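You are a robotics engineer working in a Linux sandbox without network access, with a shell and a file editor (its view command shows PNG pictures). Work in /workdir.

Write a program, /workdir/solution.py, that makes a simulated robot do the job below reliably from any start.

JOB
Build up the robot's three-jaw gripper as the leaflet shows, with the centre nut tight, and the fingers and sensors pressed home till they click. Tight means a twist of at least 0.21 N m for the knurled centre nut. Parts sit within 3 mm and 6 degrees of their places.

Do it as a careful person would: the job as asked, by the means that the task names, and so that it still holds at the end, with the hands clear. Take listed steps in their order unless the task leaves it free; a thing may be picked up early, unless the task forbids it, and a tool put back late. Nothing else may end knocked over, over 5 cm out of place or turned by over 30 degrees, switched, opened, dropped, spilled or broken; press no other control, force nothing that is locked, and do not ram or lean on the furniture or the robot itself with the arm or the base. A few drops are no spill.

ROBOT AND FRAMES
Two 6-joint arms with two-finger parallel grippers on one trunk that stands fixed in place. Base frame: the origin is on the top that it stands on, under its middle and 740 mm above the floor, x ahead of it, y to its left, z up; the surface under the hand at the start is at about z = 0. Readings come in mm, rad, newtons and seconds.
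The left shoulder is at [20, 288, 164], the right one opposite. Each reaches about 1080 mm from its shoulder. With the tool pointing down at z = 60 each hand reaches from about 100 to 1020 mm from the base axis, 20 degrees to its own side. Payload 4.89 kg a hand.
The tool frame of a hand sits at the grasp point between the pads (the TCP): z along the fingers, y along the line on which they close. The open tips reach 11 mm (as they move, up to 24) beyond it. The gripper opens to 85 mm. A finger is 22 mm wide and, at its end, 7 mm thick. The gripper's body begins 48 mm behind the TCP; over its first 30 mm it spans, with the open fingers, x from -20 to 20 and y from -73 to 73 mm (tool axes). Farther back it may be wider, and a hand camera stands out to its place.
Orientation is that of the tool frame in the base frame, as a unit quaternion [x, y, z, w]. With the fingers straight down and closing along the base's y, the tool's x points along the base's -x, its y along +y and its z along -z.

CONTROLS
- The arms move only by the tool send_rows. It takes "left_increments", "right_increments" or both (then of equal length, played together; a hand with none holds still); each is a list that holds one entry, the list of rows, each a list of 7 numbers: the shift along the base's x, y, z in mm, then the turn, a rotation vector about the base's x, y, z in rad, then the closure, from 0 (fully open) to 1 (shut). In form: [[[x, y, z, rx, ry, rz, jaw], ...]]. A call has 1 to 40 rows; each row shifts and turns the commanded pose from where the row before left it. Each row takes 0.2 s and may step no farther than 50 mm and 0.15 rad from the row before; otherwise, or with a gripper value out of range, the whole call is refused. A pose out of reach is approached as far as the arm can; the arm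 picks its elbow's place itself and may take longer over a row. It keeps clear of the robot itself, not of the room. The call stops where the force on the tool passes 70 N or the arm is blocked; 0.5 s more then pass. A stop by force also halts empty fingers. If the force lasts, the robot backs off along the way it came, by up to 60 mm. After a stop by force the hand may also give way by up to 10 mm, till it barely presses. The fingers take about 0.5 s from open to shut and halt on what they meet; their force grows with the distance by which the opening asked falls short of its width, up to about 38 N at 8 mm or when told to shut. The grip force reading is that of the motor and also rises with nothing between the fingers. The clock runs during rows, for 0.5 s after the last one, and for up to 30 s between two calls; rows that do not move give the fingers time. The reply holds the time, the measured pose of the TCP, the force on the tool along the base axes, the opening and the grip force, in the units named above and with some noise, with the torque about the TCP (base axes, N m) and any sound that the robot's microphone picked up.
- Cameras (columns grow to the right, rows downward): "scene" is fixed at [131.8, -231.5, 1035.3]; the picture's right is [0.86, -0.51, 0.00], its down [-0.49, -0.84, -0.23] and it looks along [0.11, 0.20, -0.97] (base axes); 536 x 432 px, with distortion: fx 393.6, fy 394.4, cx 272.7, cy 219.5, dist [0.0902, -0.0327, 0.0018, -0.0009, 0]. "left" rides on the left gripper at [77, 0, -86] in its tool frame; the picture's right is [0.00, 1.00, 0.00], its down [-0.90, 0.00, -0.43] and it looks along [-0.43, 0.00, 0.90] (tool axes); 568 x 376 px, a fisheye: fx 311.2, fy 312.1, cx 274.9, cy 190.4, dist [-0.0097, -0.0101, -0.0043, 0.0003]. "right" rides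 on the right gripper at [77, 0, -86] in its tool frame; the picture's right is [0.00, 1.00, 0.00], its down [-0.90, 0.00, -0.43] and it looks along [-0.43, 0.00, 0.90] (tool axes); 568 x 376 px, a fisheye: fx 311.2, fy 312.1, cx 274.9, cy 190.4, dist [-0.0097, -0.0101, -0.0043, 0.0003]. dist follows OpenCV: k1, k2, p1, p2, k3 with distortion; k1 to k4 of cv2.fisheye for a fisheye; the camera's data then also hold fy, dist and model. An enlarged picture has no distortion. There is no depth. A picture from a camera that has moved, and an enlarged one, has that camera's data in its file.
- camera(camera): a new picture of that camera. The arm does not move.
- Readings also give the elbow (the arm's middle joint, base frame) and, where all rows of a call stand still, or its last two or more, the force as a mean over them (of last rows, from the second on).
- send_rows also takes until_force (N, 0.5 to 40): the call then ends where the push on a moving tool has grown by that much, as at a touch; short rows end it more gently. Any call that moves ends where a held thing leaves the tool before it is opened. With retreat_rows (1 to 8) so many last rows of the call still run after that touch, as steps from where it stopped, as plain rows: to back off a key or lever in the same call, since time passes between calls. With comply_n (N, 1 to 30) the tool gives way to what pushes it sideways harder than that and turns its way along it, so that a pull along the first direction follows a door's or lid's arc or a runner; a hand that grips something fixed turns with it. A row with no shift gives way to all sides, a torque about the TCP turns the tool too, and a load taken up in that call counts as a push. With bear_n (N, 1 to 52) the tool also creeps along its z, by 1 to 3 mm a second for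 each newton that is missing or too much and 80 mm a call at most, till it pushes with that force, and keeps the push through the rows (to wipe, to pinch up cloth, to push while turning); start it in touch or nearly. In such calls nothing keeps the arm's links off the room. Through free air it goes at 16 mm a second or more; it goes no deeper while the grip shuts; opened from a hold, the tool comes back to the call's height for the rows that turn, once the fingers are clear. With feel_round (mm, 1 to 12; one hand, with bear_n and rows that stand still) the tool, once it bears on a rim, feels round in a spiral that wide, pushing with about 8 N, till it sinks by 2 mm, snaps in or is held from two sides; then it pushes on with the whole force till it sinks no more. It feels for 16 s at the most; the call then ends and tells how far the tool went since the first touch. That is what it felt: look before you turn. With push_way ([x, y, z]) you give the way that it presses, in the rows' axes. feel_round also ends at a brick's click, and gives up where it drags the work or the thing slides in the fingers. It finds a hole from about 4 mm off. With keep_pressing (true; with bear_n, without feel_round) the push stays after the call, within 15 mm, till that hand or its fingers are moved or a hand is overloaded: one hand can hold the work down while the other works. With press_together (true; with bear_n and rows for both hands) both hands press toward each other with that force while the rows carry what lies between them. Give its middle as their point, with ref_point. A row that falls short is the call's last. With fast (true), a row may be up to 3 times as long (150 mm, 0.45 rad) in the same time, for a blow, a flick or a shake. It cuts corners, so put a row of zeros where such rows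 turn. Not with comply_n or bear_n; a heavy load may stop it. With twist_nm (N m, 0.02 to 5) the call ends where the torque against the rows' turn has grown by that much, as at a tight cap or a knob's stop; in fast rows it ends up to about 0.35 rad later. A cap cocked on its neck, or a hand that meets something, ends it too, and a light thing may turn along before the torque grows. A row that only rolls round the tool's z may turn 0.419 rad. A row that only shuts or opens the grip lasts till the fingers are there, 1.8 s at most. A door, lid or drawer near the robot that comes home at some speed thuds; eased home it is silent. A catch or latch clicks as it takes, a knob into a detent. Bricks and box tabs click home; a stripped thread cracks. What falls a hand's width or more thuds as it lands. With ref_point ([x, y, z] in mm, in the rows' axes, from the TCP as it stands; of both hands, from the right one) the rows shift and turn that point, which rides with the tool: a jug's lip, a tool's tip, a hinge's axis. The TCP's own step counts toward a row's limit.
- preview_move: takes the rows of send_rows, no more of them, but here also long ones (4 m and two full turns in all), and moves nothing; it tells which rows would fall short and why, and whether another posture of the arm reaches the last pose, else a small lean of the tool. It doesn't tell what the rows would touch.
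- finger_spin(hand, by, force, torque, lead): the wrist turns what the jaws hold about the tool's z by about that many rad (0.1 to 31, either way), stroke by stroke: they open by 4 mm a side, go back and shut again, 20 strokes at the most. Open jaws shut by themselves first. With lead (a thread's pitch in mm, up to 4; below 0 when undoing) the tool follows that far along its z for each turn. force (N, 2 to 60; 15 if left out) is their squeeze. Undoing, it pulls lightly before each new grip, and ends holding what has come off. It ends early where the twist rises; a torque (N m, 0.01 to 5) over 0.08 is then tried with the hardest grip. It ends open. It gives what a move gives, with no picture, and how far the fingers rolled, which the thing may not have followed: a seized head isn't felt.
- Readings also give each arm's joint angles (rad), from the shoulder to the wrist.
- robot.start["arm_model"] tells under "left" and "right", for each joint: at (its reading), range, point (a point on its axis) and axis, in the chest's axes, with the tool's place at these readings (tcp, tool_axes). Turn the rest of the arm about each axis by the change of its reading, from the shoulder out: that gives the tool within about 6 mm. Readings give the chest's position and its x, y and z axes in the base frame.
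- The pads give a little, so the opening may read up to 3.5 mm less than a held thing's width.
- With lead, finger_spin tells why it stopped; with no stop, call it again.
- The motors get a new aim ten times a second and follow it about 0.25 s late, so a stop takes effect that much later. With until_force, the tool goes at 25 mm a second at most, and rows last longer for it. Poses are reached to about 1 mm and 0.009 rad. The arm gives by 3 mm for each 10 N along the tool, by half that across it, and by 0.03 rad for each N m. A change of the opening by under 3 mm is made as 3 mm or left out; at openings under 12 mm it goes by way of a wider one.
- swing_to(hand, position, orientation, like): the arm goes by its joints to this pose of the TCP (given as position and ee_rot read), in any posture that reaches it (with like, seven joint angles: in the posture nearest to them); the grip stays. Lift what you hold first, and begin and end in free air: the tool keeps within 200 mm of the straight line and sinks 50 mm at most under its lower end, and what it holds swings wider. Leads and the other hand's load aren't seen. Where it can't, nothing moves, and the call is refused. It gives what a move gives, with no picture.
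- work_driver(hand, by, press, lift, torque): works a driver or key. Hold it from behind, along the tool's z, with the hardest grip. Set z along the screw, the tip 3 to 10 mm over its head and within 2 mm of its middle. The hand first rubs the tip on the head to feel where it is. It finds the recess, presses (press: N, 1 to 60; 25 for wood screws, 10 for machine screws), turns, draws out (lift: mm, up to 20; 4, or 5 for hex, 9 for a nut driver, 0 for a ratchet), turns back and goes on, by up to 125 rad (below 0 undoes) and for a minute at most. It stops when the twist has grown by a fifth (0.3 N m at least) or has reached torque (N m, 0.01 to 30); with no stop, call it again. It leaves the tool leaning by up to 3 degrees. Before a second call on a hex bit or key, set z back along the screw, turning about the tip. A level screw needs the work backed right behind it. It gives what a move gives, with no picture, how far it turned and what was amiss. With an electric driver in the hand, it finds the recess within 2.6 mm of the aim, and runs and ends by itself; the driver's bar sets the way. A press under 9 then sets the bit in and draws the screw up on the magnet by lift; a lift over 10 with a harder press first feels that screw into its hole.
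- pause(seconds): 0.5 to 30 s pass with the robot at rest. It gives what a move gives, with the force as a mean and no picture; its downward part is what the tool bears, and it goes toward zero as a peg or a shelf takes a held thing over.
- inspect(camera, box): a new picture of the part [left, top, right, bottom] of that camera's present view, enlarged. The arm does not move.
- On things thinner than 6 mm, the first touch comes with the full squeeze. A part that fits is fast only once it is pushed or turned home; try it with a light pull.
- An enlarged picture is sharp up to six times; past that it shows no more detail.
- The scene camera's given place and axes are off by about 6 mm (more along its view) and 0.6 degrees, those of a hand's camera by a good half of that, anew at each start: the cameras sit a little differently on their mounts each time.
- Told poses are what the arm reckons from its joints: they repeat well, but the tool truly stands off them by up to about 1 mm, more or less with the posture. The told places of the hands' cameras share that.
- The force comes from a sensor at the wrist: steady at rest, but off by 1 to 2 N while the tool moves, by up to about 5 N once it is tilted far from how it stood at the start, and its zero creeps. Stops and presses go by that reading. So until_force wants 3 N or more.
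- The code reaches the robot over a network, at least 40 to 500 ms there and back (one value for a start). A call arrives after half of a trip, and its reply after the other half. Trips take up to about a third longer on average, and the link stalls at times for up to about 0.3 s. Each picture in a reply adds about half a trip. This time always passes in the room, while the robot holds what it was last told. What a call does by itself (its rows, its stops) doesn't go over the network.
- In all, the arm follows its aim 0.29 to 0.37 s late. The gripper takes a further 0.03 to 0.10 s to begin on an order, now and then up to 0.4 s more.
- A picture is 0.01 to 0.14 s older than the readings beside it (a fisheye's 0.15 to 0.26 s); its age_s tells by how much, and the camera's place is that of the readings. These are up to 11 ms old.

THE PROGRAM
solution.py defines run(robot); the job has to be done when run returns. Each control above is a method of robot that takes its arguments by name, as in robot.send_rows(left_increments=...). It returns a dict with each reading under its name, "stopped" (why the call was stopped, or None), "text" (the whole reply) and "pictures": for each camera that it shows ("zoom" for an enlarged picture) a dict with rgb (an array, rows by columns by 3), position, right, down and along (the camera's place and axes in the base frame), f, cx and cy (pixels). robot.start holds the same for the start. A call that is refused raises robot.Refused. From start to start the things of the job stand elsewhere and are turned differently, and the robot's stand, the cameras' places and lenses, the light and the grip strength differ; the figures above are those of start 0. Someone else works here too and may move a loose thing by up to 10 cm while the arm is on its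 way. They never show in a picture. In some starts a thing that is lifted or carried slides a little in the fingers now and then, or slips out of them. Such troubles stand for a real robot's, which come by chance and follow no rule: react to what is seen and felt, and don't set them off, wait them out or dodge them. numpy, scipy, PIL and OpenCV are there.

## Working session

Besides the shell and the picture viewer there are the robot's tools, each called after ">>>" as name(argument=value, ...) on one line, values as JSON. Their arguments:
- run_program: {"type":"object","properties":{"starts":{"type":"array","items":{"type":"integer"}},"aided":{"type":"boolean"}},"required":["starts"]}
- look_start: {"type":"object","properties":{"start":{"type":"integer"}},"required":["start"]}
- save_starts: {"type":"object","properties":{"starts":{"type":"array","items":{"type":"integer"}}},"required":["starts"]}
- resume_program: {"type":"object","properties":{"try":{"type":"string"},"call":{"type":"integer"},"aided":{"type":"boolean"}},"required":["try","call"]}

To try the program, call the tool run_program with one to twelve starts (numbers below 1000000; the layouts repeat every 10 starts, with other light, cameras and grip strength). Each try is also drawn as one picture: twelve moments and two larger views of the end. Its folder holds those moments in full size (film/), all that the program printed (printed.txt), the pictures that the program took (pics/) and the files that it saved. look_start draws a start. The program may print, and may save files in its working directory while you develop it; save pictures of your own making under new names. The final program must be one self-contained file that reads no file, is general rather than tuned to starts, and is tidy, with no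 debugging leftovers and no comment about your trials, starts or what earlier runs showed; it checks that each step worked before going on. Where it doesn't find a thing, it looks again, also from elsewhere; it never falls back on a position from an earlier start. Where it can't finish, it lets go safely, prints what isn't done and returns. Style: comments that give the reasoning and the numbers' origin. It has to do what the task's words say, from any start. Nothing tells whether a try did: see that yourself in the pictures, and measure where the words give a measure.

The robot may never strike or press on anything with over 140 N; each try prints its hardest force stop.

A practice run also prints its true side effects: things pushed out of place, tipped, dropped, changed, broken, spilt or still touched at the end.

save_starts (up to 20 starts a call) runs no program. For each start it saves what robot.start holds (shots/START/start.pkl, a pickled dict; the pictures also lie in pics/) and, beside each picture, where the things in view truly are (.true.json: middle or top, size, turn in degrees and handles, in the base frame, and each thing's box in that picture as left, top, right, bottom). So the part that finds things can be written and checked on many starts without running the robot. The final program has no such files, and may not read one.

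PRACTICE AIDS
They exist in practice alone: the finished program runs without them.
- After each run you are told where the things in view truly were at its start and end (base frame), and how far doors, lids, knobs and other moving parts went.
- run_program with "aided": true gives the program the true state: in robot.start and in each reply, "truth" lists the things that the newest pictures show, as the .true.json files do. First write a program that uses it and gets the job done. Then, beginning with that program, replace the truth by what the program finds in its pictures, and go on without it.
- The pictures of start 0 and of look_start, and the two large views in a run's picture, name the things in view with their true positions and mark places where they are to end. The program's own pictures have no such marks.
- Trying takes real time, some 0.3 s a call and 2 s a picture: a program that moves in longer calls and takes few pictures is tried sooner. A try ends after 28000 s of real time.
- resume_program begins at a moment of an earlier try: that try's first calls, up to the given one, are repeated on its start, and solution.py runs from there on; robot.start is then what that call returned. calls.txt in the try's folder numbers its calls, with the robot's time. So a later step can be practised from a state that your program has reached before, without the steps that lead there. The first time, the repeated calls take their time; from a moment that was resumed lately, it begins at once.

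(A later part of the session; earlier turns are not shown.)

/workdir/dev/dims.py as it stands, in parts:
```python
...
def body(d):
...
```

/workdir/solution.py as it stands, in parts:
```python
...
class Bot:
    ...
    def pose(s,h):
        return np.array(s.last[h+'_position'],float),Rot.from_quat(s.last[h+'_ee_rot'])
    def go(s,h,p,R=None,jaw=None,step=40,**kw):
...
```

View /workdir/v/b.png

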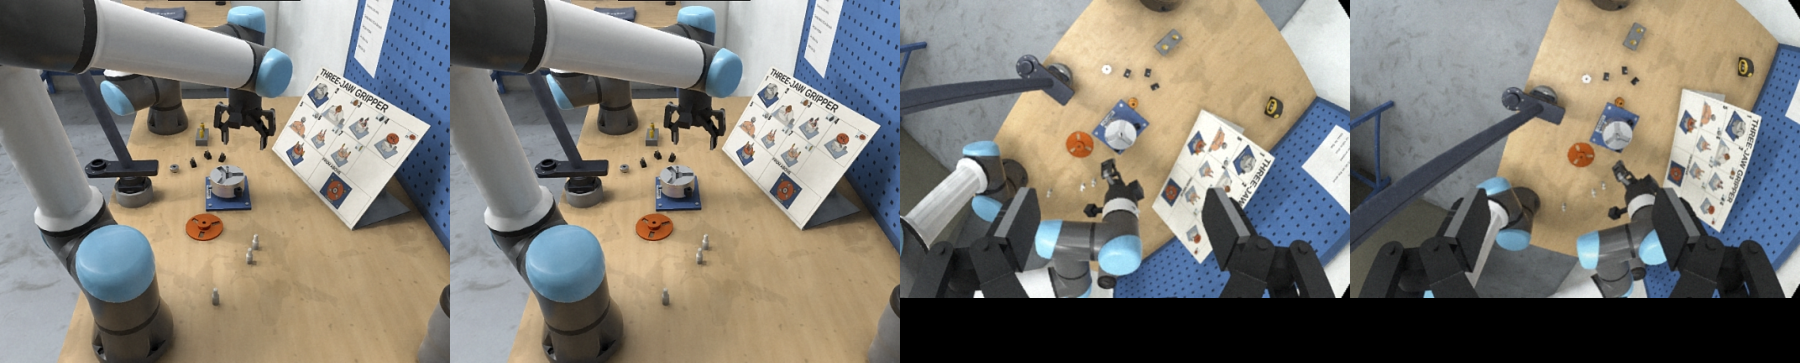

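```bash
cd /workdir; mkdir -p src
cat > mk.sh <<'EOF'
#!/bin/bash
cd /workdir; cat src/*.py "$@" > solution.py; python3 -m py_compile solution.py
EOF
chmod +x mk.sh
cat > src/10_geometry.py <<'EOF'
import cv2
import numpy as np
from scipy.spatial.transform import Rotation

inv = np.linalg.inv
norm = np.linalg.norm
rad = np.radians


class Setback(Exception):
    """A step did not work out; it may be tried again."""


# ---------------------------------------------------------------- geometry

def frame(at=(0, 0, 0), turn=(0, 0, 0)):
    """A 4 x 4 pose from a position and a rotation vector."""
    pose = np.eye(4)
    pose[:3, :3] = cv2.Rodrigues(np.array(turn, float))[0]
    pose[:3, 3] = at
    return pose


def upright(at=(0, 0, 0), yaw=0.0):
    return frame(at, (0, 0, yaw))


def apply(pose, points):
    return np.asarray(points, float) @ pose[:3, :3].T + pose[:3, 3]


def raised(pose, by):
    return frame((0, 0, by)) @ pose


def rotvec(pose):
    return Rotation.from_matrix(pose[:3, :3]).as_rotvec()


def yaw_of(pose):
    return np.arctan2(pose[1, 0] - pose[0, 1], pose[0, 0] + pose[1, 1])


def tilt_of(pose):
    return np.arccos(np.clip(pose[2, 2], -1, 1))


def wrapped(angle, period=2 * np.pi):
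    return (angle + period / 2) % period - period / 2


def polar(radius, angle, z=0.0):
    return np.array([radius * np.cos(angle), radius * np.sin(angle), z])


class Shape:
    """A thing as cones and boxes, which hide and obstruct, and the edges seen on it."""

    def __init__(self, pitch):
        self.pitch = pitch              # mm between the points along an edge
        self.cones, self.boxes = [], []
        self.points, self.ways = np.zeros((0, 3)), np.zeros((0, 3))

    def _add(self, points, ways):
        self.points = np.vstack([self.points, points])
        self.ways = np.vstack([self.ways, ways])
        return self

    def _line(self, start, end):
        span = np.subtract(end, start, dtype=float)
        count = max(1, round(norm(span) / self.pitch))
        return (start + np.outer((np.arange(count) + 0.5) / count, span),
                np.tile(span / norm(span), (count, 1)))

    def path(self, corners):
        for start, end in zip(corners[:-1], corners[1:]):
            self._add(*self._line(start, end))
        return self

    def arc(self, radius, z, at=(0, 0), start=0.0, end=2 * np.pi):
        count = max(1, round(radius * (end - start) / self.pitch))
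        a = start + (np.arange(count) + 0.5) / count * (end - start)
        return self._add(np.c_[at[0] + radius * np.cos(a), at[1] + radius * np.sin(a), 0 * a + z],
                         np.c_[-np.sin(a), np.cos(a), 0 * a])

    def turned(self, profile, at=(0, 0), rims=True):
        """A solid of revolution from (radius, z) pairs, bottom first."""
        for radius, z in profile if rims else ():
            self.arc(radius, z, at)
        for (r0, z0), (r1, z1) in zip(profile[:-1], profile[1:]):
            if z1 > z0:
                self.cones.append((at[0], at[1], r0, z0, r1, z1))
        return self

    def block(self, low, high, rims=True):
        self.boxes.append((np.minimum(low, high), np.maximum(low, high)))
        if rims:
            plan = [(low[0], low[1]), (high[0], low[1]), (high[0], high[1]), (low[0], high[1])]
            for z in (low[2], high[2]):
                self.path([(*corner, z) for corner in plan + plan[:1]])
            for corner in plan:
                self.path([(*corner, low[2]), (*corner, high[2])])
        return self

    def edges(self, eye):
        """Points and directions of the edges and outlines that show from the eye."""
        points, ways = [self.points], [self.ways]
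        for x, y, r0, z0, r1, z1 in self.cones:
            # A cone's outline is where its normal is square to the line of sight.
            reach = r0 + (r1 - r0) / (z1 - z0) * (eye[2] - z0)
            off_axis = np.hypot(eye[0] - x, eye[1] - y)
            if abs(reach) < off_axis:
                for side in (-1, 1):
                    a = np.arctan2(eye[1] - y, eye[0] - x) + side * np.arccos(reach / off_axis)
                    line = self._line(polar(r0, a, z0) + (x, y, 0), polar(r1, a, z1) + (x, y, 0))
                    points.append(line[0])
                    ways.append(line[1])
        points, ways = np.vstack(points), np.vstack(ways)
        seen = ~self.hides(points, eye)
        return points[seen], ways[seen]

    def hides(self, points, eye, skin=0.08):
        """Which points lie behind the solids, each shrunk by skin, as seen from the eye."""
        ray = eye - points
        ray[np.abs(ray) < 1e-9] = 1e-9
        hidden = np.zeros(len(points), bool)
        for low, high in self.boxes:
            a, b = (low + skin - points) / ray, (high - skin - points) / ray
            hidden |= np.minimum(a, b).max(1).clip(0) < np.maximum(a, b).min(1).clip(None, 1)
        for x, y, r0, z0, r1, z1 in self.cones:
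            a, b = (np.array([[z0 + skin], [z1 - skin]]) - points[:, 2]) / ray[:, 2]
            enter, leave = np.minimum(a, b).clip(0), np.maximum(a, b).clip(None, 1)
            slope = (r1 - r0) / (z1 - z0)
            u, v = points[:, 0] - x, points[:, 1] - y
            r, dr = r0 - skin + slope * (points[:, 2] - z0), slope * ray[:, 2]
            # Along the ray, distance from the axis squared less radius squared is a parabola.
            square = ray[:, 0] ** 2 + ray[:, 1] ** 2 - dr ** 2
            linear = u * ray[:, 0] + v * ray[:, 1] - r * dr
            t = np.array([enter, leave, np.clip(-linear / square.clip(1e-9), enter, leave)])
            inside = (square * t * t + 2 * linear * t + u * u + v * v - r * r).min(0) < 0
            hidden |= (enter < leave) & inside
        return hidden

    def gap(self, points):
        """The least distance from the points to the solids; below 0 inside one."""
        outside = [np.maximum(low - points, points - high) for low, high in self.boxes]
        for x, y, r0, z0, r1, z1 in self.cones:
            outside.append(np.c_[np.hypot(points[:, 0] - x, points[:, 1] - y) - max(r0, r1),
                                 np.maximum(z0 - points[:, 2], points[:, 2] - z1)])
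        return min((norm(d.clip(0), axis=1) + d.max(1).clip(None, 0)).min() for d in outside)


EOF
cat > src/20_parts.py <<'EOF'
# ---------------------------------------------------------------- the parts
# All sizes are in mm, measured by fitting these shapes to enlarged pictures from several
# sides (good to about 0.1 mm). A part's origin is the middle of its underside; the
# body's is the middle of its top face, with x along the slot between the two lugs.

BODY_TOP = 68.0         # above the bench
PLATE_TOP = 10.0
SLOT_DEPTH = 12.0
STUD_TOP = 27.0
JAW_RADIUS = 30.7       # the middle of the cover's windows
LUG_RADIUS, LUG_TOP = 57.5, -14.0
SLOTS = rad([0, 120, -120])
LUGS = rad([60, -60])


def body_shape():
    shape = Shape(1.3).arc(47.5, 0).turned([(47.5, -58), (47.5, 0)], rims=False)
    shape.turned([(5, 0), (5, 9.7), (4, 9.7), (4, 25.8), (2.9, STUD_TOP)], rims=False)
    shape.arc(2.9, STUD_TOP)
    # The plate's edges are rounded, so they show a little inside and below its corners.
    shape.block((-61, -74, -BODY_TOP), (61, 74, -58.7), rims=False)
    shape.path([(61.4 * x, 74.3 * y, -58.6) for x, y in [(1, 1), (1, -1), (-1, -1), (-1, 1), (1, 1)]])
    for a in SLOTS:
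        shape.path(apply(upright(yaw=a), [(14.2, -8.6, 0), (44.75, -8.6, 0), (44.75, 8.6, 0), (14.2, 8.6, 0)]))
        shape.arc(16.6, 0, start=a + rad(33), end=a + rad(87))
    for a in LUGS:
        at = polar(LUG_RADIUS, a)
        shape.arc(4.3, LUG_TOP, at).arc(8.8, LUG_TOP, at, a - rad(80), a + rad(80))
        shape.turned([(8.8, -36), (8.8, LUG_TOP)], at, rims=False)
    return shape


def cover_shape():
    shape = Shape(1.2).turned([(47.45, 0), (47.45, 6.1), (16.9, 6.1), (16.9, 17.4), (16, 18.3)])
    for a in SLOTS:
        window = [(19.7, -5.8), (41.7, -5.8), (41.7, 5.8), (19.7, 5.8), (19.7, -5.8)]
        shape.path(apply(upright(yaw=a), [(x, y, 6.1) for x, y in window]))
    return shape.arc(5.2, 18.3)


class Kind:
    """A sort of part, and how it is held."""

    def __init__(self, name, shape, height, radius, folds, width, tips, aside=0.0):
        self.name, self.shape, self.height, self.radius = name, shape, height, radius
        self.folds = folds      # it looks the same after 1/folds of a turn; 0 if it is round
        self.width = width      # between the pads
        self.tips = tips        # height of the fingertips on it
        self.aside = aside      # the pads' middle stands this far from its axis


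BODY = body_shape()
BLOCK = Shape(1.0).block((-42, -20, 0), (42, 20, 24))
RING = Kind("wedge ring",
            Shape(0.8).turned([(16, 0), (16, 1)], rims=False)
            .turned([(15.95, 1), (15.95, 10.3), (14.8, 11.5), (10, 11.5), (10, 21.3), (8.8, 22.5)])
            .arc(5.4, 22.5),
            height=22.5, radius=16, folds=0, width=20, tips=14.5)
JAW = Kind("base jaw",
           Shape(0.7).block((-12.9, -7.9, 0), (12.9, 7.9, 11)).block((-9.65, -4.8, 11), (9.65, 4.8, 20.9))
           .turned([(3, 20.9), (3, 29.1), (1.8, 31)]),
           height=31, radius=15, folds=2, width=9.8, tips=14.5)
COVER = Kind("slotted cover", cover_shape(),
             height=18.3, radius=47.5, folds=3, width=34, tips=11, aside=3)
NUT = Kind("centre nut",
           Shape(0.8).turned([(9, 0), (9, 4.6), (13.8, 4.6), (13.8, 17), (13, 18)], rims=False)
           .arc(13, 18).arc(4.3, 18),
           height=18, radius=14, folds=0, width=28, tips=6.5)
FINGER = Kind("gripper finger",
              Shape(0.8).turned([(7.5, 0), (7.5, 11), (7.5, 23.5), (5, 26.5), (5, 41.2), (3.5, 43.5)]),
              height=43.5, radius=7.5, folds=0, width=15, tips=8)
SENSOR = Kind("jaw sensor",
              Shape(0.8).turned([(3, 0), (4, 1.5), (4, 18), (7, 18), (7, 44), (5.5, 46), (3.9, 46), (3.9, 52.4), (3.3, 53)]),
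              height=53, radius=7, folds=0, width=14, tips=26, aside=3)


def tip_reach(opening):
    """How far the fingertips stand beyond the TCP: the arc of their 57 mm links that
    gives the stated 11 mm when open and 24 mm when shut."""
    return np.sqrt(57.15 ** 2 - (opening / 2 - 5.8) ** 2) - 32.9


def hand_shape(opening):
    """The robot's own hand in the tool frame, from its stated sizes."""
    shape, tip, inner = Shape(1.0), tip_reach(opening), opening / 2
    for side in (-1, 1):
        shape.block((-11, side * inner, tip - 38), (11, side * (inner + 7), tip), rims=False)
        shape.block((-8, side * inner, tip - 38), (8, side * (inner + 14), tip - 7), rims=False)
        shape.block((-19, side * inner, -48), (19, side * (inner + 38), tip - 38), rims=False)
    return shape.block((-38, -60, -140), (38, 60, -48), rims=False)


EOF
cat > src/30_vision.py <<'EOF'
# ---------------------------------------------------------------- seeing

class View:
    """An enlarged (so undistorted) picture, and the pose of the camera that took it."""

    def __init__(self, picture, mount):
        told = np.eye(4)
        axes = np.c_[picture["right"], picture["down"], picture["along"]]
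        told[:3, :3], told[:3, 3] = Rotation.from_matrix(axes).as_matrix(), picture["position"]
        self.pose = told @ mount
        self.eye = self.pose[:3, 3]
        self.f, self.middle = picture["f"], np.array([picture["cx"], picture["cy"]])
        self.rgb = picture["rgb"]
        self.size = np.array(self.rgb.shape[1::-1])
        # The square root gives edges on black parts about the weight of those on bright ones.
        self.image = cv2.GaussianBlur(np.sqrt(self.rgb.astype(np.float32) + 4) * 20, (0, 0), 0.9)
        # Most of a picture is plain surface, so its median slope measures the grain.
        self.grain = max(0.4, np.median(norm(self.image[:, 2:] - self.image[:, :-2], axis=2)) / 2)
        self._maps = {}

    def project(self, points):
        local = apply(inv(self.pose), points)
        return local[..., :2] / local[..., 2:] * self.f + self.middle

    def on_plane(self, pixel, point, normal=(0, 0, 1)):
        """Where the line of sight of a pixel meets a plane."""
        ray = self.pose[:3, :3] @ np.r_[(pixel - self.middle) / self.f, 1]
        return self.eye + ray * np.dot(point - self.eye, normal) / np.dot(ray, normal)

    def scale(self, point):
        """Pixels to the mm at a point."""
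        return self.f / apply(inv(self.pose), point)[2]

    def outline(self, shape, pose, others):
        """The shape's edge points that show, with their pixels and normals in the picture."""
        points, ways = shape.edges(apply(inv(pose), self.eye))
        world = apply(pose, points)
        pixels = self.project(world)
        along = self.project(apply(pose, points + 0.1 * ways)) - pixels
        normals = along[:, ::-1] * (1, -1) / norm(along, axis=1, keepdims=True).clip(1e-9)
        seen = ((pixels > 4) & (pixels < self.size - 5)).all(1)
        for other, at in others:
            seen &= ~other.hides(apply(inv(at), world), apply(inv(at), self.eye), skin=-0.1)
        return points[seen], pixels[seen], normals[seen]

    def nearest_edges(self, pixels, normals, reach):
        """How far along each normal an edge lies, in pixels, and how sure it is (0 to 1)."""
        steps = np.arange(-np.ceil(reach) - 2, np.ceil(reach) + 3)
        along = normals[:, ::-1] * (-1, 1)
        profile = 0
        for aside in (-3, -1, 1, 3):
            grid = ((pixels + aside * along)[:, None] + steps[:, None] * normals[:, None]).astype(np.float32)
            profile = profile + cv2.remap(self.image, grid, None, cv2.INTER_LINEAR,
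                                          borderMode=cv2.BORDER_REPLICATE) / 4
        slope = norm(profile[:, 2:] - profile[:, :-2], axis=2) / 2 / self.grain
        before, here, after, steps = slope[:, :-2], slope[:, 1:-1], slope[:, 2:], steps[2:-2]
        merit = ((here >= before) & (here > after)) * here / (here + 6) * np.exp(-0.7 * (steps / reach) ** 2)
        best = np.arange(len(pixels)), merit.argmax(1)
        before, here, after = before[best], here[best], after[best]
        between = np.clip(0.5 * (before - after) / (before - 2 * here + after).clip(None, -1e-6), -0.5, 0.5)
        return steps[best[1]] + between, (merit[best] > 0) * here ** 4 / (here ** 4 + 1.8 ** 4)

    def edge_maps(self, shrink):
        """For eight directions, how much of an edge there is across them, in a smaller picture."""
        if shrink not in self._maps:
            small = cv2.resize(self.image, None, fx=1 / shrink, fy=1 / shrink, interpolation=cv2.INTER_AREA)
            dx, dy = (cv2.Sobel(small, cv2.CV_32F, *order, scale=1 / 8) for order in ((1, 0), (0, 1)))
            slopes = np.array([norm(dx * np.cos(a) + dy * np.sin(a), axis=2)
                               for a in np.arange(8) * np.pi / 8], np.float32)
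            across = (slopes - np.roll(slopes, 4, axis=0)).clip(0)
            across /= across + 3 + 2 * self.grain
            # Taking off the local mean keeps print and other busy patches from matching everything.
            self._maps[shrink] = np.array([cv2.GaussianBlur(m, (0, 0), 0.8) - 0.7 * cv2.blur(m, (15, 15))
                                           for m in across])
        return self._maps[shrink]


def fit(views, shape, posed, sigma, others=(), reaches=(0.8, 0.5, 0.3, 0.2, 0.2)):
    """Adjusts x so that the shape at posed(x, i) lies on the edges of each view i.

    Robust Gauss-Newton steps, looking for edges within the reaches (mm) one after another;
    sigma is how far each x is expected to be from 0. Returns x and the share of the
    shape's edge points that found their edge."""
    sigma = np.array(sigma, float)
    x, share = np.zeros(len(sigma)), 0.0
    for reach in reaches:
        slopes, misses, sure, widths = [], [], [], []
        for i, view in enumerate(views):
            pose = posed(x, i)
            points, pixels, normals = view.outline(shape, pose, others)
            if len(points) < 12:
                return x, 0.0
            width = max(reach * view.scale(pose[:3, 3]), 1.5 + 2 * reach)
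            miss, weight = view.nearest_edges(pixels, normals, width)
            moved = [view.project(apply(posed(x + step, i), points)) for step in 1e-5 * np.eye(len(x))]
            slopes.append(((moved - pixels) * normals).sum(2).T / 1e-5)
            misses.append(miss)
            sure.append(weight)
            widths.append(np.full(len(miss), width))
        slopes, misses, sure, widths = map(np.concatenate, (slopes, misses, sure, widths))
        step = np.zeros(len(x))
        for _ in range(6):
            # Neighbouring points err alike, so each counts as if it were good to 2 pixels only.
            weight = sure / (1 + ((misses - slopes @ step) / (0.4 * widths)) ** 2) ** 2 / 2 ** 2
            step = np.linalg.solve(slopes.T @ (slopes * weight[:, None]) + np.diag(sigma ** -2),
                                   slopes.T @ (weight * misses) - x / sigma ** 2)
        x = x + step
        share = np.mean(sure * (np.abs(misses - slopes @ step) < 0.6 * widths))
    return x, share


def refine(view, shape, pose, sigma, others=(), axes=None, **options):
    """Fits a pose near the given one. sigma: shifts along and turns about the axes (else the base's)."""
    pivot = frame(apply(pose, shape.points.mean(0) * (0, 0, 1)))
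    if axes is not None:
        pivot[:3, :3] = axes[:3, :3]
    rest = inv(pivot) @ pose

    def posed(x, _=0):
        return pivot @ frame(x[:3], x[3:]) @ rest

    x, share = fit([view], shape, posed, sigma, others, **options)
    return posed(x), share


def search(view, shape, guesses, span, others=(), normal=(0, 0, 1), keep=3):
    """Slides each guessed pose by up to span mm in a plane; returns the few that match best."""
    heart = shape.points.mean(0)
    scale = view.scale(apply(guesses[0], heart))
    shrink = max(1, round(0.45 * scale))        # matching is done at about 0.45 mm a pixel
    room = int(span * scale / shrink) + 1
    maps = np.pad(view.edge_maps(shrink), ((0, 0), (room, room + 2), (room, room + 2)))
    windows = np.lib.stride_tricks.sliding_window_view(maps, (2 * room + 1,) * 2, axis=(1, 2))
    found = []
    for pose in guesses:
        _, pixels, normals = view.outline(shape, pose, others)
        if len(pixels) < 30:
            continue
        thinned = slice(None, None, 1 + len(pixels) // 250)
        column, row = np.round((pixels[thinned] + 0.5) / shrink - 0.5).astype(int).T
        way = np.round(np.arctan2(normals[thinned, 1], normals[thinned, 0]) * 8 / np.pi).astype(int) % 8
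        match = windows[way, row, column].sum(0) / (len(way) + 15)
        shift = (np.array(np.unravel_index(match.argmax(), match.shape)[::-1]) - room) * shrink
        middle = apply(pose, heart)
        moved = view.on_plane(view.project(middle) + shift, middle, normal)
        found.append((match.max(), frame(moved - middle) @ pose))
    return [pose for _, pose in sorted(found, key=lambda entry: -entry[0])[:keep]]


def locate(view, shape, guesses, span, sigma, others=(), axes=None, normal=(0, 0, 1)):
    """Search, then fit. Returns the best pose and its share of edges found."""
    fits = [refine(view, shape, pose, sigma, others, axes, reaches=(1.5, 1.0, 0.6, 0.3, 0.2, 0.2))
            for pose in search(view, shape, guesses, span, others, normal)]
    return max(fits, key=lambda entry: entry[1], default=(guesses[0], 0.0))


# Expected errors of a pose (x, y, z in mm, turns in rad) for a thing that rests on a level face.
RESTING = (3, 3, 0.4, 0.002, 0.002, 0.1)


EOF
cat > src/40_arm.py <<'EOF'
# ---------------------------------------------------------------- the arms

DOWN = frame(turn=(0, np.pi, 0))        # fingers straight down, closing along y
TRAVEL_Z = 205.0    # TCP height at which a held sensor (50 mm below it) clears the fingers (121 mm)


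def tool(at, yaw=0.0, lean=0.0):
    """A tool pose. The camera looks along the yaw; a lean below 0 brings it lower."""
    return upright(at, yaw) @ frame(turn=(0, lean, 0)) @ DOWN


def at_height(pose, z):
    return raised(pose, z - pose[2, 3])


class Link:
    """The robot, its newest readings and what it has heard."""

    def __init__(self, robot):
        self.robot, self.now = robot, robot.start

    def call(self, control, **arguments):
        try:
            reply = getattr(self.robot, control)(**arguments)
        except self.robot.Refused as refusal:
            raise Setback(f"{control} was refused: {refusal}") from refusal
        if "left_position" in reply:
            self.now = reply
        return reply


class Arm:
    def __init__(self, link, side):
        self.link, self.side = link, side
        self.sign = 1 if side == "left" else -1
        start = link.robot.start
        self.foot = np.array(start["arm_model"][side]["point"][0][:2])
        self.lens = start["pictures"][side]
        self.camera = inv(self.pose) @ View(self.lens, np.eye(4)).pose     # as told, in the tool frame
        self.mount = np.eye(4)          # how the camera truly sits on that place
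        self.body = None                # the body's pose as this arm reckons it
        self.closure = 0.0

    def reading(self, name):
        return np.array(self.link.now[f"{self.side}_{name}"], float)

    @property
    def pose(self):
        return frame(self.reading("position"), Rotation.from_quat(self.reading("ee_rot")).as_rotvec())

    @property
    def opening(self):
        return float(self.reading("opening"))

    def hand(self):
        return hand_shape(self.opening), self.pose

    def heading(self, pose):
        """The way the arm points for this pose: its wrist is 142 mm behind the TCP and
        127 mm beside the arm's plane (from arm_model)."""
        x, y = apply(pose, (0, 0, -142))[:2] - self.foot
        return np.arctan2(y, x) + self.sign * np.arcsin(min(1, 127 / np.hypot(x, y)))

    def roll(self, pose):
        """The last joint's angle at this pose; it can go to 175 degrees either way."""
        return wrapped(yaw_of(pose @ DOWN) - self.heading(pose))

    def rows(self, poses, pace, turn_pace):
        """Rows along straight lines through the poses, turning the way round that the wrist can."""
        rows, last = [], self.pose
        for goal in poses:
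            start = last
            yaws = np.array([self.heading(end) + self.roll(end) for end in (start, goal)])
            leans = np.array([rotvec(upright(yaw=-yaw) @ end @ DOWN) for yaw, end in zip(yaws, (start, goal))])
            places = np.array([start[:3, 3], goal[:3, 3]])
            turn = abs(yaws[1] - yaws[0]) + norm(leans[1] - leans[0])
            count = int(max(norm(places[1] - places[0]) / pace, turn / turn_pace)) + 1
            for k in range(1, count + 1):
                mix = np.array([1 - k / count, k / count])
                pose = upright(mix @ places, mix @ yaws) @ frame(turn=mix @ leans) @ DOWN
                rows.append(np.r_[pose[:3, 3] - last[:3, 3], rotvec(pose @ inv(last)), self.closure].tolist())
                last = pose
        return rows

    def rest(self, count):
        return [[0.0] * 6 + [self.closure]] * count

    def send(self, rows, **options):
        """Plays rows, 40 to a call, until one is stopped."""
        for first in range(0, len(rows), 40):
            reply = self.link.call("send_rows", **{f"{self.side}_increments": [rows[first:first + 40]]}, **options)
            if reply["stopped"]:
                break
        return reply

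    def reaches(self, *poses):
        """Whether the arm can go through these poses, by the robot's own preview."""
        if any(abs(self.roll(pose)) > rad(172) for pose in poses):
            return False
        rows = self.rows(poses, 300, 0.7)
        reply = self.link.call("preview_move", **{f"{self.side}_increments": [rows]})
        return "fall short" not in reply["text"]

    def move(self, *poses, pace=35.0):
        """Goes through free air. Two rows of rest let the arm (0.37 s late) stand still for a picture."""
        reply = self.send(self.rows(poses, pace, 0.14) + self.rest(2))
        if reply["stopped"]:
            raise Setback(reply["stopped"])
        error = inv(poses[-1]) @ self.pose
        if norm(error[:3, 3]) > 8 or norm(rotvec(error)) > 0.06:
            raise Setback(f"the {self.side} arm fell short")

    def settle(self, pose):
        """Goes to a pose near by, and takes out the 1 mm by which a plain move may miss."""
        for _ in range(3):
            self.move(pose, pace=12)
            error = inv(pose) @ self.pose
            if norm(apply(error, (0, 0, 35)) - (0, 0, 35)) < 0.2 and norm(rotvec(error)) < 0.005:
                break

    def open_to(self, opening):
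        self.closure = float(np.clip(1 - opening / 85, 0, 1))
        self.send(self.rest(3))

    def look(self, points, margin=8.0):
        """An enlarged picture that holds the points and margin mm around them."""
        local = apply(inv(self.pose @ self.camera @ self.mount), np.atleast_2d(points))
        off_axis = norm(local[:, :2], axis=1, keepdims=True).clip(1e-6)
        angle = np.arctan2(off_axis, local[:, 2:])
        bent = angle * (1 + sum(k * angle ** (2 * i + 2) for i, k in enumerate(self.lens["dist"][:4])))
        pixels = local[:, :2] / off_axis * bent * self.lens["f"] + (self.lens["cx"], self.lens["cy"])
        size = np.array(self.lens["rgb"].shape[1::-1])
        # A box under a sixth of the picture's width would show no more detail.
        side = np.ptp(pixels, axis=0).max() + 2 * margin * self.lens["f"] / norm(local, axis=1).mean()
        side = int(np.clip(side, size[0] / 6, size[1]))
        corner = np.clip((pixels.min(0) + pixels.max(0) - side) / 2, 0, size - side).astype(int)
        reply = self.link.call("inspect", camera=self.side, box=np.r_[corner, corner + side].tolist())
        return View(reply["pictures"]["zoom"], self.mount)


EOF
cat > dev/hooks.py <<'EOF'

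# ======== dev hooks
import pickle, time
np.set_printoptions(precision=2, suppress=True, linewidth=200)
DBG={'n':0,'calls':0,'truth':None}
_call=Link.call
def _dbg_call(self,control,**a):
    DBG['calls']+=1
    r=_call(self,control,**a)
    if r.get('truth'): DBG['truth']=r['truth']
    if 'left_position' in r:
        extra=[l for l in r['text'].split('\n') if not l.startswith(('t:','left_','right_','chest','left joints','right joints'))]
        if extra: print('   #%d t=%.0f %s: %s'%(DBG['calls'],r['t'],control,' | '.join(extra)[:420].replace('the force on the tool changed by as much as was asked; the commanded pose now lies on the row\'s line, as far along as the tool got','FORCE')))
    return r
Link.call=_dbg_call
def overlay(name,view,*items):
    im=np.ascontiguousarray(view.rgb[:,:,::-1])
    for shape,pose,others in items:
        pts,px,n=view.outline(shape,pose,others)
        if len(px)==0: continue
        w=max(.2*view.scale(pose[:3,3]),1.9)
        d,s=view.nearest_edges(px,n,w)
        for p,ok in zip(px,(abs(d)<.6*w)&(s>.5)):
            cv2.circle(im,(int(round(p[0]*16)),int(round(p[1]*16))),14,(0,255,0) if ok else (0,0,255),-1,cv2.LINE_AA,4)
    cv2.putText(im,'%d %s'%(DBG['calls'],name),(4,22),0,.8,(0,255,255),2)
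    cv2.imwrite('o%03d_%s.jpg'%(DBG['calls'],name.replace(' ','_')),im)
def ps(T): return '%s rot %s'%(T[:3,3].round(2),np.degrees(rotvec(T)).round(1))
EOF
cat > dev/exp1.py <<'EOF'

def park_pose(arm): return tool((40, arm.sign*145, 700), 0, rad(-5))
def calibrate(arm, body):
    views=[]; mid=apply(body,(0,0,-8)); head=arm.heading(tool(mid))
    for roll,lean,dist in ((-130,0,200),(-40,-22,205),(45,20,230),(130,0,200)):
        R=tool((0,0,0),head+rad(roll),rad(lean)); cam=R@arm.camera
        arm.move(frame(mid-cam[:3,2]*dist-cam[:3,3])@R)
        views.append(arm.look(mid,72))
    poses=[]
    for v in views:
        p,s=locate(v,BODY,[body@upright(yaw=a) for a in rad(np.arange(-30,31,3))],25,(3,3,3,.01,.01,.05)); poses.append(p); print('  cal',ps(p),round(s,2))
    def model(x,i):
        c=views[i].pose
        return c@inv(frame(x[:3],x[3:6]))@inv(c)@frame(x[10+3*i:13+3*i])@b0@upright(x[6:9],x[9])
    b0=upright(np.r_[np.mean([p[:2,3] for p in poses],0),BODY_TOP],yaw_of(poses[0]))
    x,s=fit(views,BODY,model,[4]*3+[.008]*3+[5,5,.7,.05]+[.25]*12,reaches=(5,4,3,2,1,.5,.3,.2,.2))
    arm.mount=frame(x[:3],x[3:6]); arm.body=b0@upright(x[6:9],x[9])
    print(arm.side,'mount',ps(arm.mount),'body',ps(arm.body),s,x[10:])
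def run(robot):
    link=Link(robot); L,R=Arm(link,'left'),Arm(link,'right')
    T=robot.start['truth']
    L.move(tool((400,250,550),0),park_pose(L))
    R.move(tool((330,-50,300),0))
    calibrate(R,upright((260,-51,68)))
    arm=R; placed=[]
    def do(kind,name,idx,seat,pick_yaw,place_yaw,lean=0,z0=0):
        link.call('camera',camera='scene')
        ts=[t for t in DBG['truth'] if t['name']==name and t['centre'][2]<40]; t=ts[idx]
        pose=upright((*t['centre'][:2],z0),rad(t['yaw']+(90 if kind is COVER else 0)))
        def grasp(pose):
            y=pick_yaw if not kind.folds else pick_yaw+wrapped(yaw_of(pose)+np.pi-pick_yaw,2*np.pi/kind.folds)
            return tool(apply(pose,(0,0,kind.tips)),y,lean)@frame((kind.aside,0,-tip_reach(kind.width)))
        g=grasp(pose); arm.closure=1-(kind.width+14)/85
        arm.move(at_height(arm.pose,TRAVEL_Z),tool((*arm.body[:2,3],TRAVEL_Z),yaw_of(g@DOWN),lean),at_height(g,TRAVEL_Z if not lean else 130),at_height(g,100))
        v=arm.look(apply(pose,kind.shape.points),10); oth=[arm.hand()]
        if kind is SENSOR: oth.append((BLOCK,upright((92,283,0),rad(-94))))
        pose,s=locate(v,kind.shape,[pose],8,RESTING,oth); print(name,'table',ps(pose),round(s,2)); overlay('table',v,(kind.shape,pose,oth))
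        g=grasp(pose); arm.move(at_height(g,95),raised(g,3),pace=20); arm.settle(g)
        held0=inv(arm.pose)@pose
        arm.open_to(0); print('  opening',arm.opening,arm.reading('gripper_force'),arm.reading('contact_force'))
        arm.move(raised(g,25),pace=8)
        if not kind.folds: held0=held0@upright(yaw=pick_yaw+np.pi-yaw_of(pose))
        seatw=arm.body@seat
        opts=[seatw@upright(yaw=a) for a in (np.arange(kind.folds)*2*np.pi/kind.folds if kind.folds else [place_yaw])]
        seatw=min(opts,key=lambda o:abs(arm.roll(o@inv(held0)))); seat=inv(arm.body)@seatw
        clear={RING:39,JAW:12,COVER:27,NUT:9,FINGER:10,SENSOR:18}[kind]+8
        hov=raised(seatw,clear)@inv(held0)
        arm.move(at_height(g,TRAVEL_Z if not lean else 130),tool((*arm.body[:2,3],TRAVEL_Z),yaw_of(g@DOWN),lean),at_height(hov,TRAVEL_Z),hov)
        v=arm.look(np.vstack([apply(arm.pose@held0,kind.shape.points),apply(seatw,kind.shape.points)]),6)
        hand=(hand_shape(kind.width+.6),arm.pose)
        hp,s=refine(v,kind.shape,arm.pose@held0,(1.5,.6,.6,.01,.04,.02),[hand],arm.pose,reaches=(1.5,1,.6,.3,.2,.2)); held=inv(arm.pose)@hp
        print('  in hand',ps(inv(held0)@held),round(s,2),'abs',ps(DOWN@held),arm.opening)
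        oth=[hand,(kind.shape,hp)]+[(k.shape,arm.body@p) for k,p in placed]
        b,s=refine(v,BODY,arm.body,(.6,.6,.3,.001,.001,.003),oth); print('  body',ps(inv(arm.body)@b),round(s,2))
        items=[(kind.shape,hp,[hand]),(BODY,b,oth)]
        seatw=b@seat
        if kind is FINGER:
            j=min([p for k,p in placed if k is JAW],key=lambda p:norm(p[:2,3]-seat[:2,3]))
            o2=[hand,(kind.shape,hp),(BODY,b)]+[(k.shape,b@p) for k,p in placed if p is not j]
            jp,s=refine(v,JAW.shape,b@j,(1.5,1.5,.2,.002,.002,.03),o2,reaches=(1.2,.8,.5,.3,.2,.2)); print('  jaw',ps(inv(b@j)@jp),round(s,2)); items.append((JAW.shape,jp,o2))
            seatw[:2,3]=jp[:2,3]
        overlay('hover',v,*items)
        goal=seatw@inv(held)
        arm.settle(raised(goal,clear-6)); print('  settled',ps(inv(raised(goal,clear-6))@arm.pose))
        print('  call',DBG['calls'])
        r=arm.send(arm.rows([raised(goal,-2)],2.0,.1),until_force=5)
        print('  touch',ps(inv(seatw)@arm.pose@held),arm.reading('contact_force'))
        if kind is NUT:
            for _ in range(3):
                r=link.call('finger_spin',hand=arm.side,by=31,force=20,torque=.3,lead=1.25)
                print('  spin',ps(inv(seatw)@arm.pose@held),arm.reading('contact_force'),arm.opening)
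                if 'twist' in r['text'] : break
        if kind in (FINGER,SENSOR):
            r=arm.send(arm.rest(10),bear_n=28,**({'push_way':[0,0,-1]} if lean else {}))
            print('  press',ps(inv(seatw)@arm.pose@held),arm.reading('contact_force'),arm.opening)
        arm.open_to(kind.width+8)
        arm.move(raised(arm.pose,45),pace=15)
        v=arm.look(apply(seatw,kind.shape.points),12); oth=[arm.hand(),(BODY,b)]+[(k.shape,b@p) for k,p in placed]
        p,s=refine(v,kind.shape,seatw,(1,1,2,.02,.02,.05),oth,reaches=(1.5,1,.6,.3,.2,.2)); print('  seated',ps(inv(seatw)@p),round(s,2)); overlay('seated',v,(kind.shape,p,oth))
        print('  truth',[(t['centre'],t['foot_top_z'],t['yaw'],t['tilt']) for t in DBG['truth'] if t['name']==name and t['centre'][2]>40])
        placed.append((kind,seat))
    do(RING,'bronze wedge ring',0,upright((0,0,-12)),rad(120),rad(-60))
    for a in SLOTS: do(JAW,'base jaw',0,upright(polar(JAW_RADIUS,a,-12),a),rad(90),0)
    do(COVER,'slotted cover',0,upright(),rad(60),0)
    do(NUT,'knurled centre nut',0,upright((0,0,18.3)),rad(90),rad(-140))
    for a in SLOTS[:1]: do(FINGER,'gripper finger',0,upright(polar(JAW_RADIUS,a,9),a),rad(0),np.pi)
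    do(SENSOR,'jaw sensor',1,upright(polar(LUG_RADIUS,LUGS[1],-32),LUGS[1]),rad(100),0,0,6)
EOF
./mk.sh dev/hooks.py dev/exp1.py
```

```text
(no output)
```

>>> run_program(starts=[0], aided=true)

```text
start 0: the program crashed; ended at 41 s after 20 calls; force stops 0; side effects: none; picture: runs/007_start0/film.png
truly, at the start (base frame, mm): bronze wedge ring middle [165.0, 2.0, 11.0], turned -78.0 degrees; base jaw middle [200.0, 121.0, 16.0], turned -54.0 degrees; base jaw middle [323.0, 150.0, 16.0], turned -58.0 degrees; base jaw middle [331.0, 210.0, 16.0], turned -78.0 degrees; slotted cover middle [243.0, -184.0, 9.0], turned -107.0 degrees; knurled centre nut middle [148.0, 178.0, 9.0], turned -85.0 degrees; gripper finger middle [139.0, -154.0, 22.0], turned -117.0 degrees; gripper finger middle [180.0, -280.0, 22.0], turned -78.0 degrees; gripper finger middle [292.0, -330.0, 22.0], turned -73.0 degrees; jaw sensor middle [93.0, 305.0, 33.0], turned -94.0 degrees; jaw sensor middle [90.0, 261.0, 33.0], turned -94.0 degrees; leaflet middle [654.0, -20.0, 133.0], turned -89.0 degrees; lid middle [615.0, -550.0, 160.0], turned -90.0 degrees; tape measure middle [615.0, 380.0, 33.0], turned -65.0 degrees; travel mug middle [615.0, -550.0, 77.0], turned -90.0 degrees
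truly, at the end (base frame, mm): bronze wedge ring middle [147.0, -9.0, 11.0], turned -64.0 degrees; base jaw middle [200.0, 121.0, 16.0], turned -54.0 degrees; base jaw middle [323.0, 150.0, 16.0], turned -58.0 degrees; base jaw middle [331.0, 210.0, 16.0], turned -78.0 degrees; slotted cover middle [243.0, -184.0, 9.0], turned -107.0 degrees; knurled centre nut middle [148.0, 178.0, 9.0], turned -85.0 degrees; gripper finger middle [139.0, -154.0, 22.0], turned -117.0 degrees; gripper finger middle [180.0, -280.0, 22.0], turned -78.0 degrees; gripper finger middle [292.0, -330.0, 22.0], turned -73.0 degrees; jaw sensor middle [93.0, 305.0, 33.0], turned -94.0 degrees; jaw sensor middle [90.0, 261.0, 33.0], turned -94.0 degrees; sensor block middle [92.0, 283.0, 12.0], turned -94.0 degrees
  cal [261.68 -48.94  66.39] rot [0.2 0.2 0. ] 0.88
  cal [259.08 -48.24  65.84] rot [-0.2  0.1 -0.1] 0.89
  cal [257.62 -51.63  67.07] rot [-0.3  0.   0. ] 0.93
  cal [260.3  -52.51  66.39] rot [ 0.1 -0.4 -0. ] 0.92
right mount [-2.04  0.6  -0.64] rot [-0.3 -0.   0.3] body [259.63 -50.23  67.69] rot [ 0.   0.  -0.3] 0.9105925 [ 0.02  0.07 -0.04 -0.01 -0.05 -0.08  0.08  0.09  0.13 -0.09 -0.11 -0.05]
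bronze wedge ring table [164.51   1.97  -1.01] rot [  0.  -0. -78.] 0.93
  opening 20.0 37.4 [ 0.5 -0.2  0.8]
   #20 t=41 send_rows: stopped in row 4 (right hand): the held thing left the tool; the commanded pose is now the measured one
Traceback (most recent call last):
  File "solution.py", line 653, in run
    do(RING,'bronze wedge ring',0,upright((0,0,-12)),rad(120),rad(-60))
    ~~^^^^^^^^^^^^^^^^^^^^^^^^^^^^^^^^^^^^^^^^^^^^^^^^^^^^^^^^^^^^^^^^^
  File "solution.py", line 619, in do
    arm.move(at_height(g,TRAVEL_Z if not lean else 130),tool((*arm.body[:2,3],TRAVEL_Z),yaw_of(g@DOWN),lean),at_height(hov,TRAVEL_Z),hov)
    ~~~~~~~~^^^^^^^^^^^^^^^^^^^^^^^^^^^^^^^^^^^^^^^^^^^^^^^^^^^^^^^^^^^^^^^^^^^^^^^^^^^^^^^^^^^^^^^^^^^^^^^^^^^^^^^^^^^^^^^^^^^^^^^^^^^^^
  File "solution.py", line 512, in move
    raise Setback(reply["stopped"])
<run_path>.Setback: stopped in row 4 (right hand): the held thing left the tool; the commanded pose is now the measured one
```

```bash
cd /workdir; cd runs/007_start0; cut -c1-500 printed.txt; ls *.jpg
```

```text
  cal [261.68 -48.94  66.39] rot [0.2 0.2 0. ] 0.88
  cal [259.08 -48.24  65.84] rot [-0.2  0.1 -0.1] 0.89
  cal [257.62 -51.63  67.07] rot [-0.3  0.   0. ] 0.93
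  cal [260.3  -52.51  66.39] rot [ 0.1 -0.4 -0. ] 0.92
right mount [-2.04  0.6  -0.64] rot [-0.3 -0.   0.3] body [259.63 -50.23  67.69] rot [ 0.   0.  -0.3] 0.9105925 [ 0.02  0.07 -0.04 -0.01 -0.05 -0.08  0.08  0.09  0.13 -0.09 -0.11 -0.05]
bronze wedge ring table [164.51   1.97  -1.01] rot [  0.  -0. -78.] 0.93
  opening 20.0 37.4 [ 0.5 -0.2  0.8]
   #20 t=41 send_rows: stopped in row 4 (right hand): the held thing left the tool; the commanded pose is now the measured one
Traceback (most recent call last):
  File "solution.py", line 653, in run
    do(RING,'bronze wedge ring',0,upright((0,0,-12)),rad(120),rad(-60))
    ~~^^^^^^^^^^^^^^^^^^^^^^^^^^^^^^^^^^^^^^^^^^^^^^^^^^^^^^^^^^^^^^^^^
  File "solution.py", line 619, in do
    arm.move(at_height(g,TRAVEL_Z if not lean else 130),tool((*arm.body[:2,3],TRAVEL_Z),yaw_of(g@DOWN),lean),at_height(hov,TRAVEL_Z),hov)
    ~~~~~~~~^^^^^^^^^^^^^^^^^^^^^^^^^^^^^^^^^^^^^^^^^^^^^^^^^^^^^^^^^^^^^^^^^^^^^^^^^^^^^^^^^^^^^^^^^^^^^^^^^^^^^^^^^^^^^^^^^^^^^^^^^^^^^
  File "solution.py", line 512, in move
    raise Setback(reply["stopped"])
<run_path>.Setback: stopped in row 4 (right hand): the held thing left the tool; the commanded pose is now the measured one
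o013_table.jpg
```

```bash
cd /workdir; python3 - <<'EOF'
s=open('dev/exp1.py').read()
s=s.replace("""for roll,lean,dist in ((-130,0,200),(-40,-22,205),(45,20,230),(130,0,200)):""","""for roll,lean,dist,side in ((-130,0,190,0),(-40,-22,205,0),(0,0,260,90),(0,0,260,-90),(45,22,230,0),(130,0,190,0)):""")
s=s.replace("frame(mid-cam[:3,2]*dist-cam[:3,3])","frame(mid-cam[:3,2]*dist-cam[:3,0]*side+cam[:3,1]*abs(side)*.3-cam[:3,3])").replace("[.25]*12","[.25]*18").replace("[5,5,.7,.05]","[5,5,.4,.05]")
s=s.replace("def do(kind","def do1(kind")
s=s.replace("    do(RING,'bronze","""    def do(*a):
        for k in range(3):
            try: return do1(*a)
            except Setback as e:
                print('SETBACK',e,ps(arm.pose),arm.opening); link.call('pause',seconds=2); link.call('camera',camera='scene'); print([t for t in DBG['truth'] if t['name']==a[1]])
                if any(t['tilt']>10 for t in DBG['truth'] if t['name']==a[1]): raise
    do(RING,'bronze""")
open('dev/exp1.py','w').write(s)
EOF
./mk.sh dev/hooks.py dev/exp1.py
```

```text
(no output)
```

>>> run_program(starts=[10], aided=true)

```text
start 10: the program ran to its end; ended at 478 s after 172 calls; force stops 0; side effects: none; picture: runs/008_start10/film.png
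truly, at the start (base frame, mm): bronze wedge ring middle [165.0, 2.0, 11.0], turned -78.0 degrees; base jaw middle [200.0, 121.0, 16.0], turned -54.0 degrees; base jaw middle [323.0, 150.0, 16.0], turned -58.0 degrees; base jaw middle [331.0, 210.0, 16.0], turned -78.0 degrees; slotted cover middle [243.0, -184.0, 9.0], turned -107.0 degrees; knurled centre nut middle [148.0, 178.0, 9.0], turned -85.0 degrees; gripper finger middle [139.0, -154.0, 22.0], turned -117.0 degrees; gripper finger middle [180.0, -280.0, 22.0], turned -78.0 degrees; gripper finger middle [292.0, -330.0, 22.0], turned -73.0 degrees; jaw sensor middle [93.0, 305.0, 33.0], turned -94.0 degrees; jaw sensor middle [90.0, 261.0, 33.0], turned -94.0 degrees; lid middle [615.0, -550.0, 160.0], turned -90.0 degrees; leaflet middle [654.0, -20.0, 133.0], turned -89.0 degrees; travel mug middle [615.0, -550.0, 77.0], turned -90.0 degrees; tape measure middle [615.0, 380.0, 33.0], turned -65.0 degrees
truly, at the end (base frame, mm): bronze wedge ring middle [260.0, -50.0, 67.0], turned -78.0 degrees; base jaw middle [292.0, -56.0, 73.0], turned -180.0 degrees; base jaw middle [245.0, -24.0, 72.0], turned -60.0 degrees; base jaw middle [244.0, -77.0, 72.0], turned -120.0 degrees; slotted cover middle [260.0, -50.0, 86.0], turned -90.0 degrees; knurled centre nut middle [277.0, 62.0, 9.0], turned 77.0 degrees; gripper finger middle [290.0, -49.0, 108.0], turned -118.0 degrees; gripper finger middle [180.0, -280.0, 22.0], turned -78.0 degrees; gripper finger middle [292.0, -330.0, 22.0], turned -73.0 degrees; jaw sensor middle [93.0, 305.0, 33.0], turned -93.0 degrees; jaw sensor middle [289.0, -100.0, 63.0], turned -73.0 degrees; leaflet middle [654.0, -20.0, 133.0], turned -89.0 degrees; sensor block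 middle [92.0, 283.0, 12.0], turned -93.0 degrees
.3 144. ] rot [  -0.2 -179.7   -0. ] 22.7
[{'name': 'gripper finger', 'centre': [290.0, -48.0, 108.0], 'size': [15.0, 15.0, 44.0], 'yaw': -118.0, 'tilt': 6, 'foot_top_z': [85.0, 130.0]}, {'name': 'gripper finger', 'centre': [180.0, -280.0, 22.0], 'size': [15.0, 15.0, 44.0], 'yaw': -78.0, 'tilt': 0, 'foot_top_z': [0.0, 44.0]}, {'name': 'gripper finger', 'centre': [292.0, -330.0, 22.0], 'size': [15.0, 15.0, 44.0], 'yaw': -73.0, 'tilt': 0, 'foot_top_z': [0.0, 44.0]}]
   #147 t=433 send_rows: right hand out of reach, approached as far as the arm can: row 13 (row 13: the arm would meet the robot's body; short by 26.0 mm and 0.0 rad)
SETBACK the right arm fell short [ 179.5 -279.8  154.2] rot [  0.  179.9  -0.4] 28.9
[{'name': 'gripper finger', 'centre': [290.0, -48.0, 108.0], 'size': [15.0, 15.0, 44.0], 'yaw': -118.0, 'tilt': 6, 'foot_top_z': [85.0, 130.0]}, {'name': 'gripper finger', 'centre': [180.0, -280.0, 22.0], 'size': [15.0, 15.0, 44.0], 'yaw': -78.0, 'tilt': 0, 'foot_top_z': [0.0, 44.0]}, {'name': 'gripper finger', 'centre': [292.0, -330.0, 22.0], 'size': [15.0, 15.0, 44.0], 'yaw': -73.0, 'tilt': 0, 'foot_top_z': [0.0, 44.0]}]
   #151 t=441 send_rows: right hand out of reach, approached as far as the arm can: row 19 (row 19: the arm would meet the robot's body; short by 26.0 mm and 0.0 rad)
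SETBACK the right arm fell short [ 179.1 -279.5  154.7] rot [  -0.2 -179.9   -0.4] 28.9
[{'name': 'gripper finger', 'centre': [290.0, -48.0, 108.0], 'size': [15.0, 15.0, 44.0], 'yaw': -118.0, 'tilt': 6, 'foot_top_z': [85.0, 130.0]}, {'name': 'gripper finger', 'centre': [180.0, -280.0, 22.0], 'size': [15.0, 15.0, 44.0], 'yaw': -78.0, 'tilt': 0, 'foot_top_z': [0.0, 44.0]}, {'name': 'gripper finger', 'centre': [292.0, -330.0, 22.0], 'size': [15.0, 15.0, 44.0], 'yaw': -73.0, 'tilt': 0, 'foot_top_z': [0.0, 44.0]}]
jaw sensor table [ 90.93 262.52   6.04] rot [ -0.  -0. -94.] 0.81
  opening 13.5 29.4 [-0.7 -0.1  0. ]
  in hand [ 0.23  1.04 -0.1 ] rot [ 1.  -0.1 -0. ] 0.38 abs [  2.74  -0.75 -51.05] rot [  -0.1   -1.2 -179.8] 13.5
  body [ 0.23 -0.04 -0.07] rot [0.  0.  0.1] 0.72
  settled [0.33 0.14 0.55] rot [ 0.1 -0.2 -0.3]
  call 167
   #168 t=471 send_rows: stopped in row 4 (right hand): FORCE
  touch [-0.29  0.15 16.46] rot [0.1 0.2 0.3] [-0.3 -0.4  0.4]
   #169 t=474 send_rows: heard: snap
  press [-0.01 -0.36 -2.24] rot [0.1 0.2 0.3] [-6.2 -4.2 18. ] 13.5
  seated [ 0.46 -0.28 -0.28] rot [ 0.  -0.4  0. ] 0.81
  truth [([289.0, -100.0, 63.0], [36.0, 89.0], -73.0, 0)]
```

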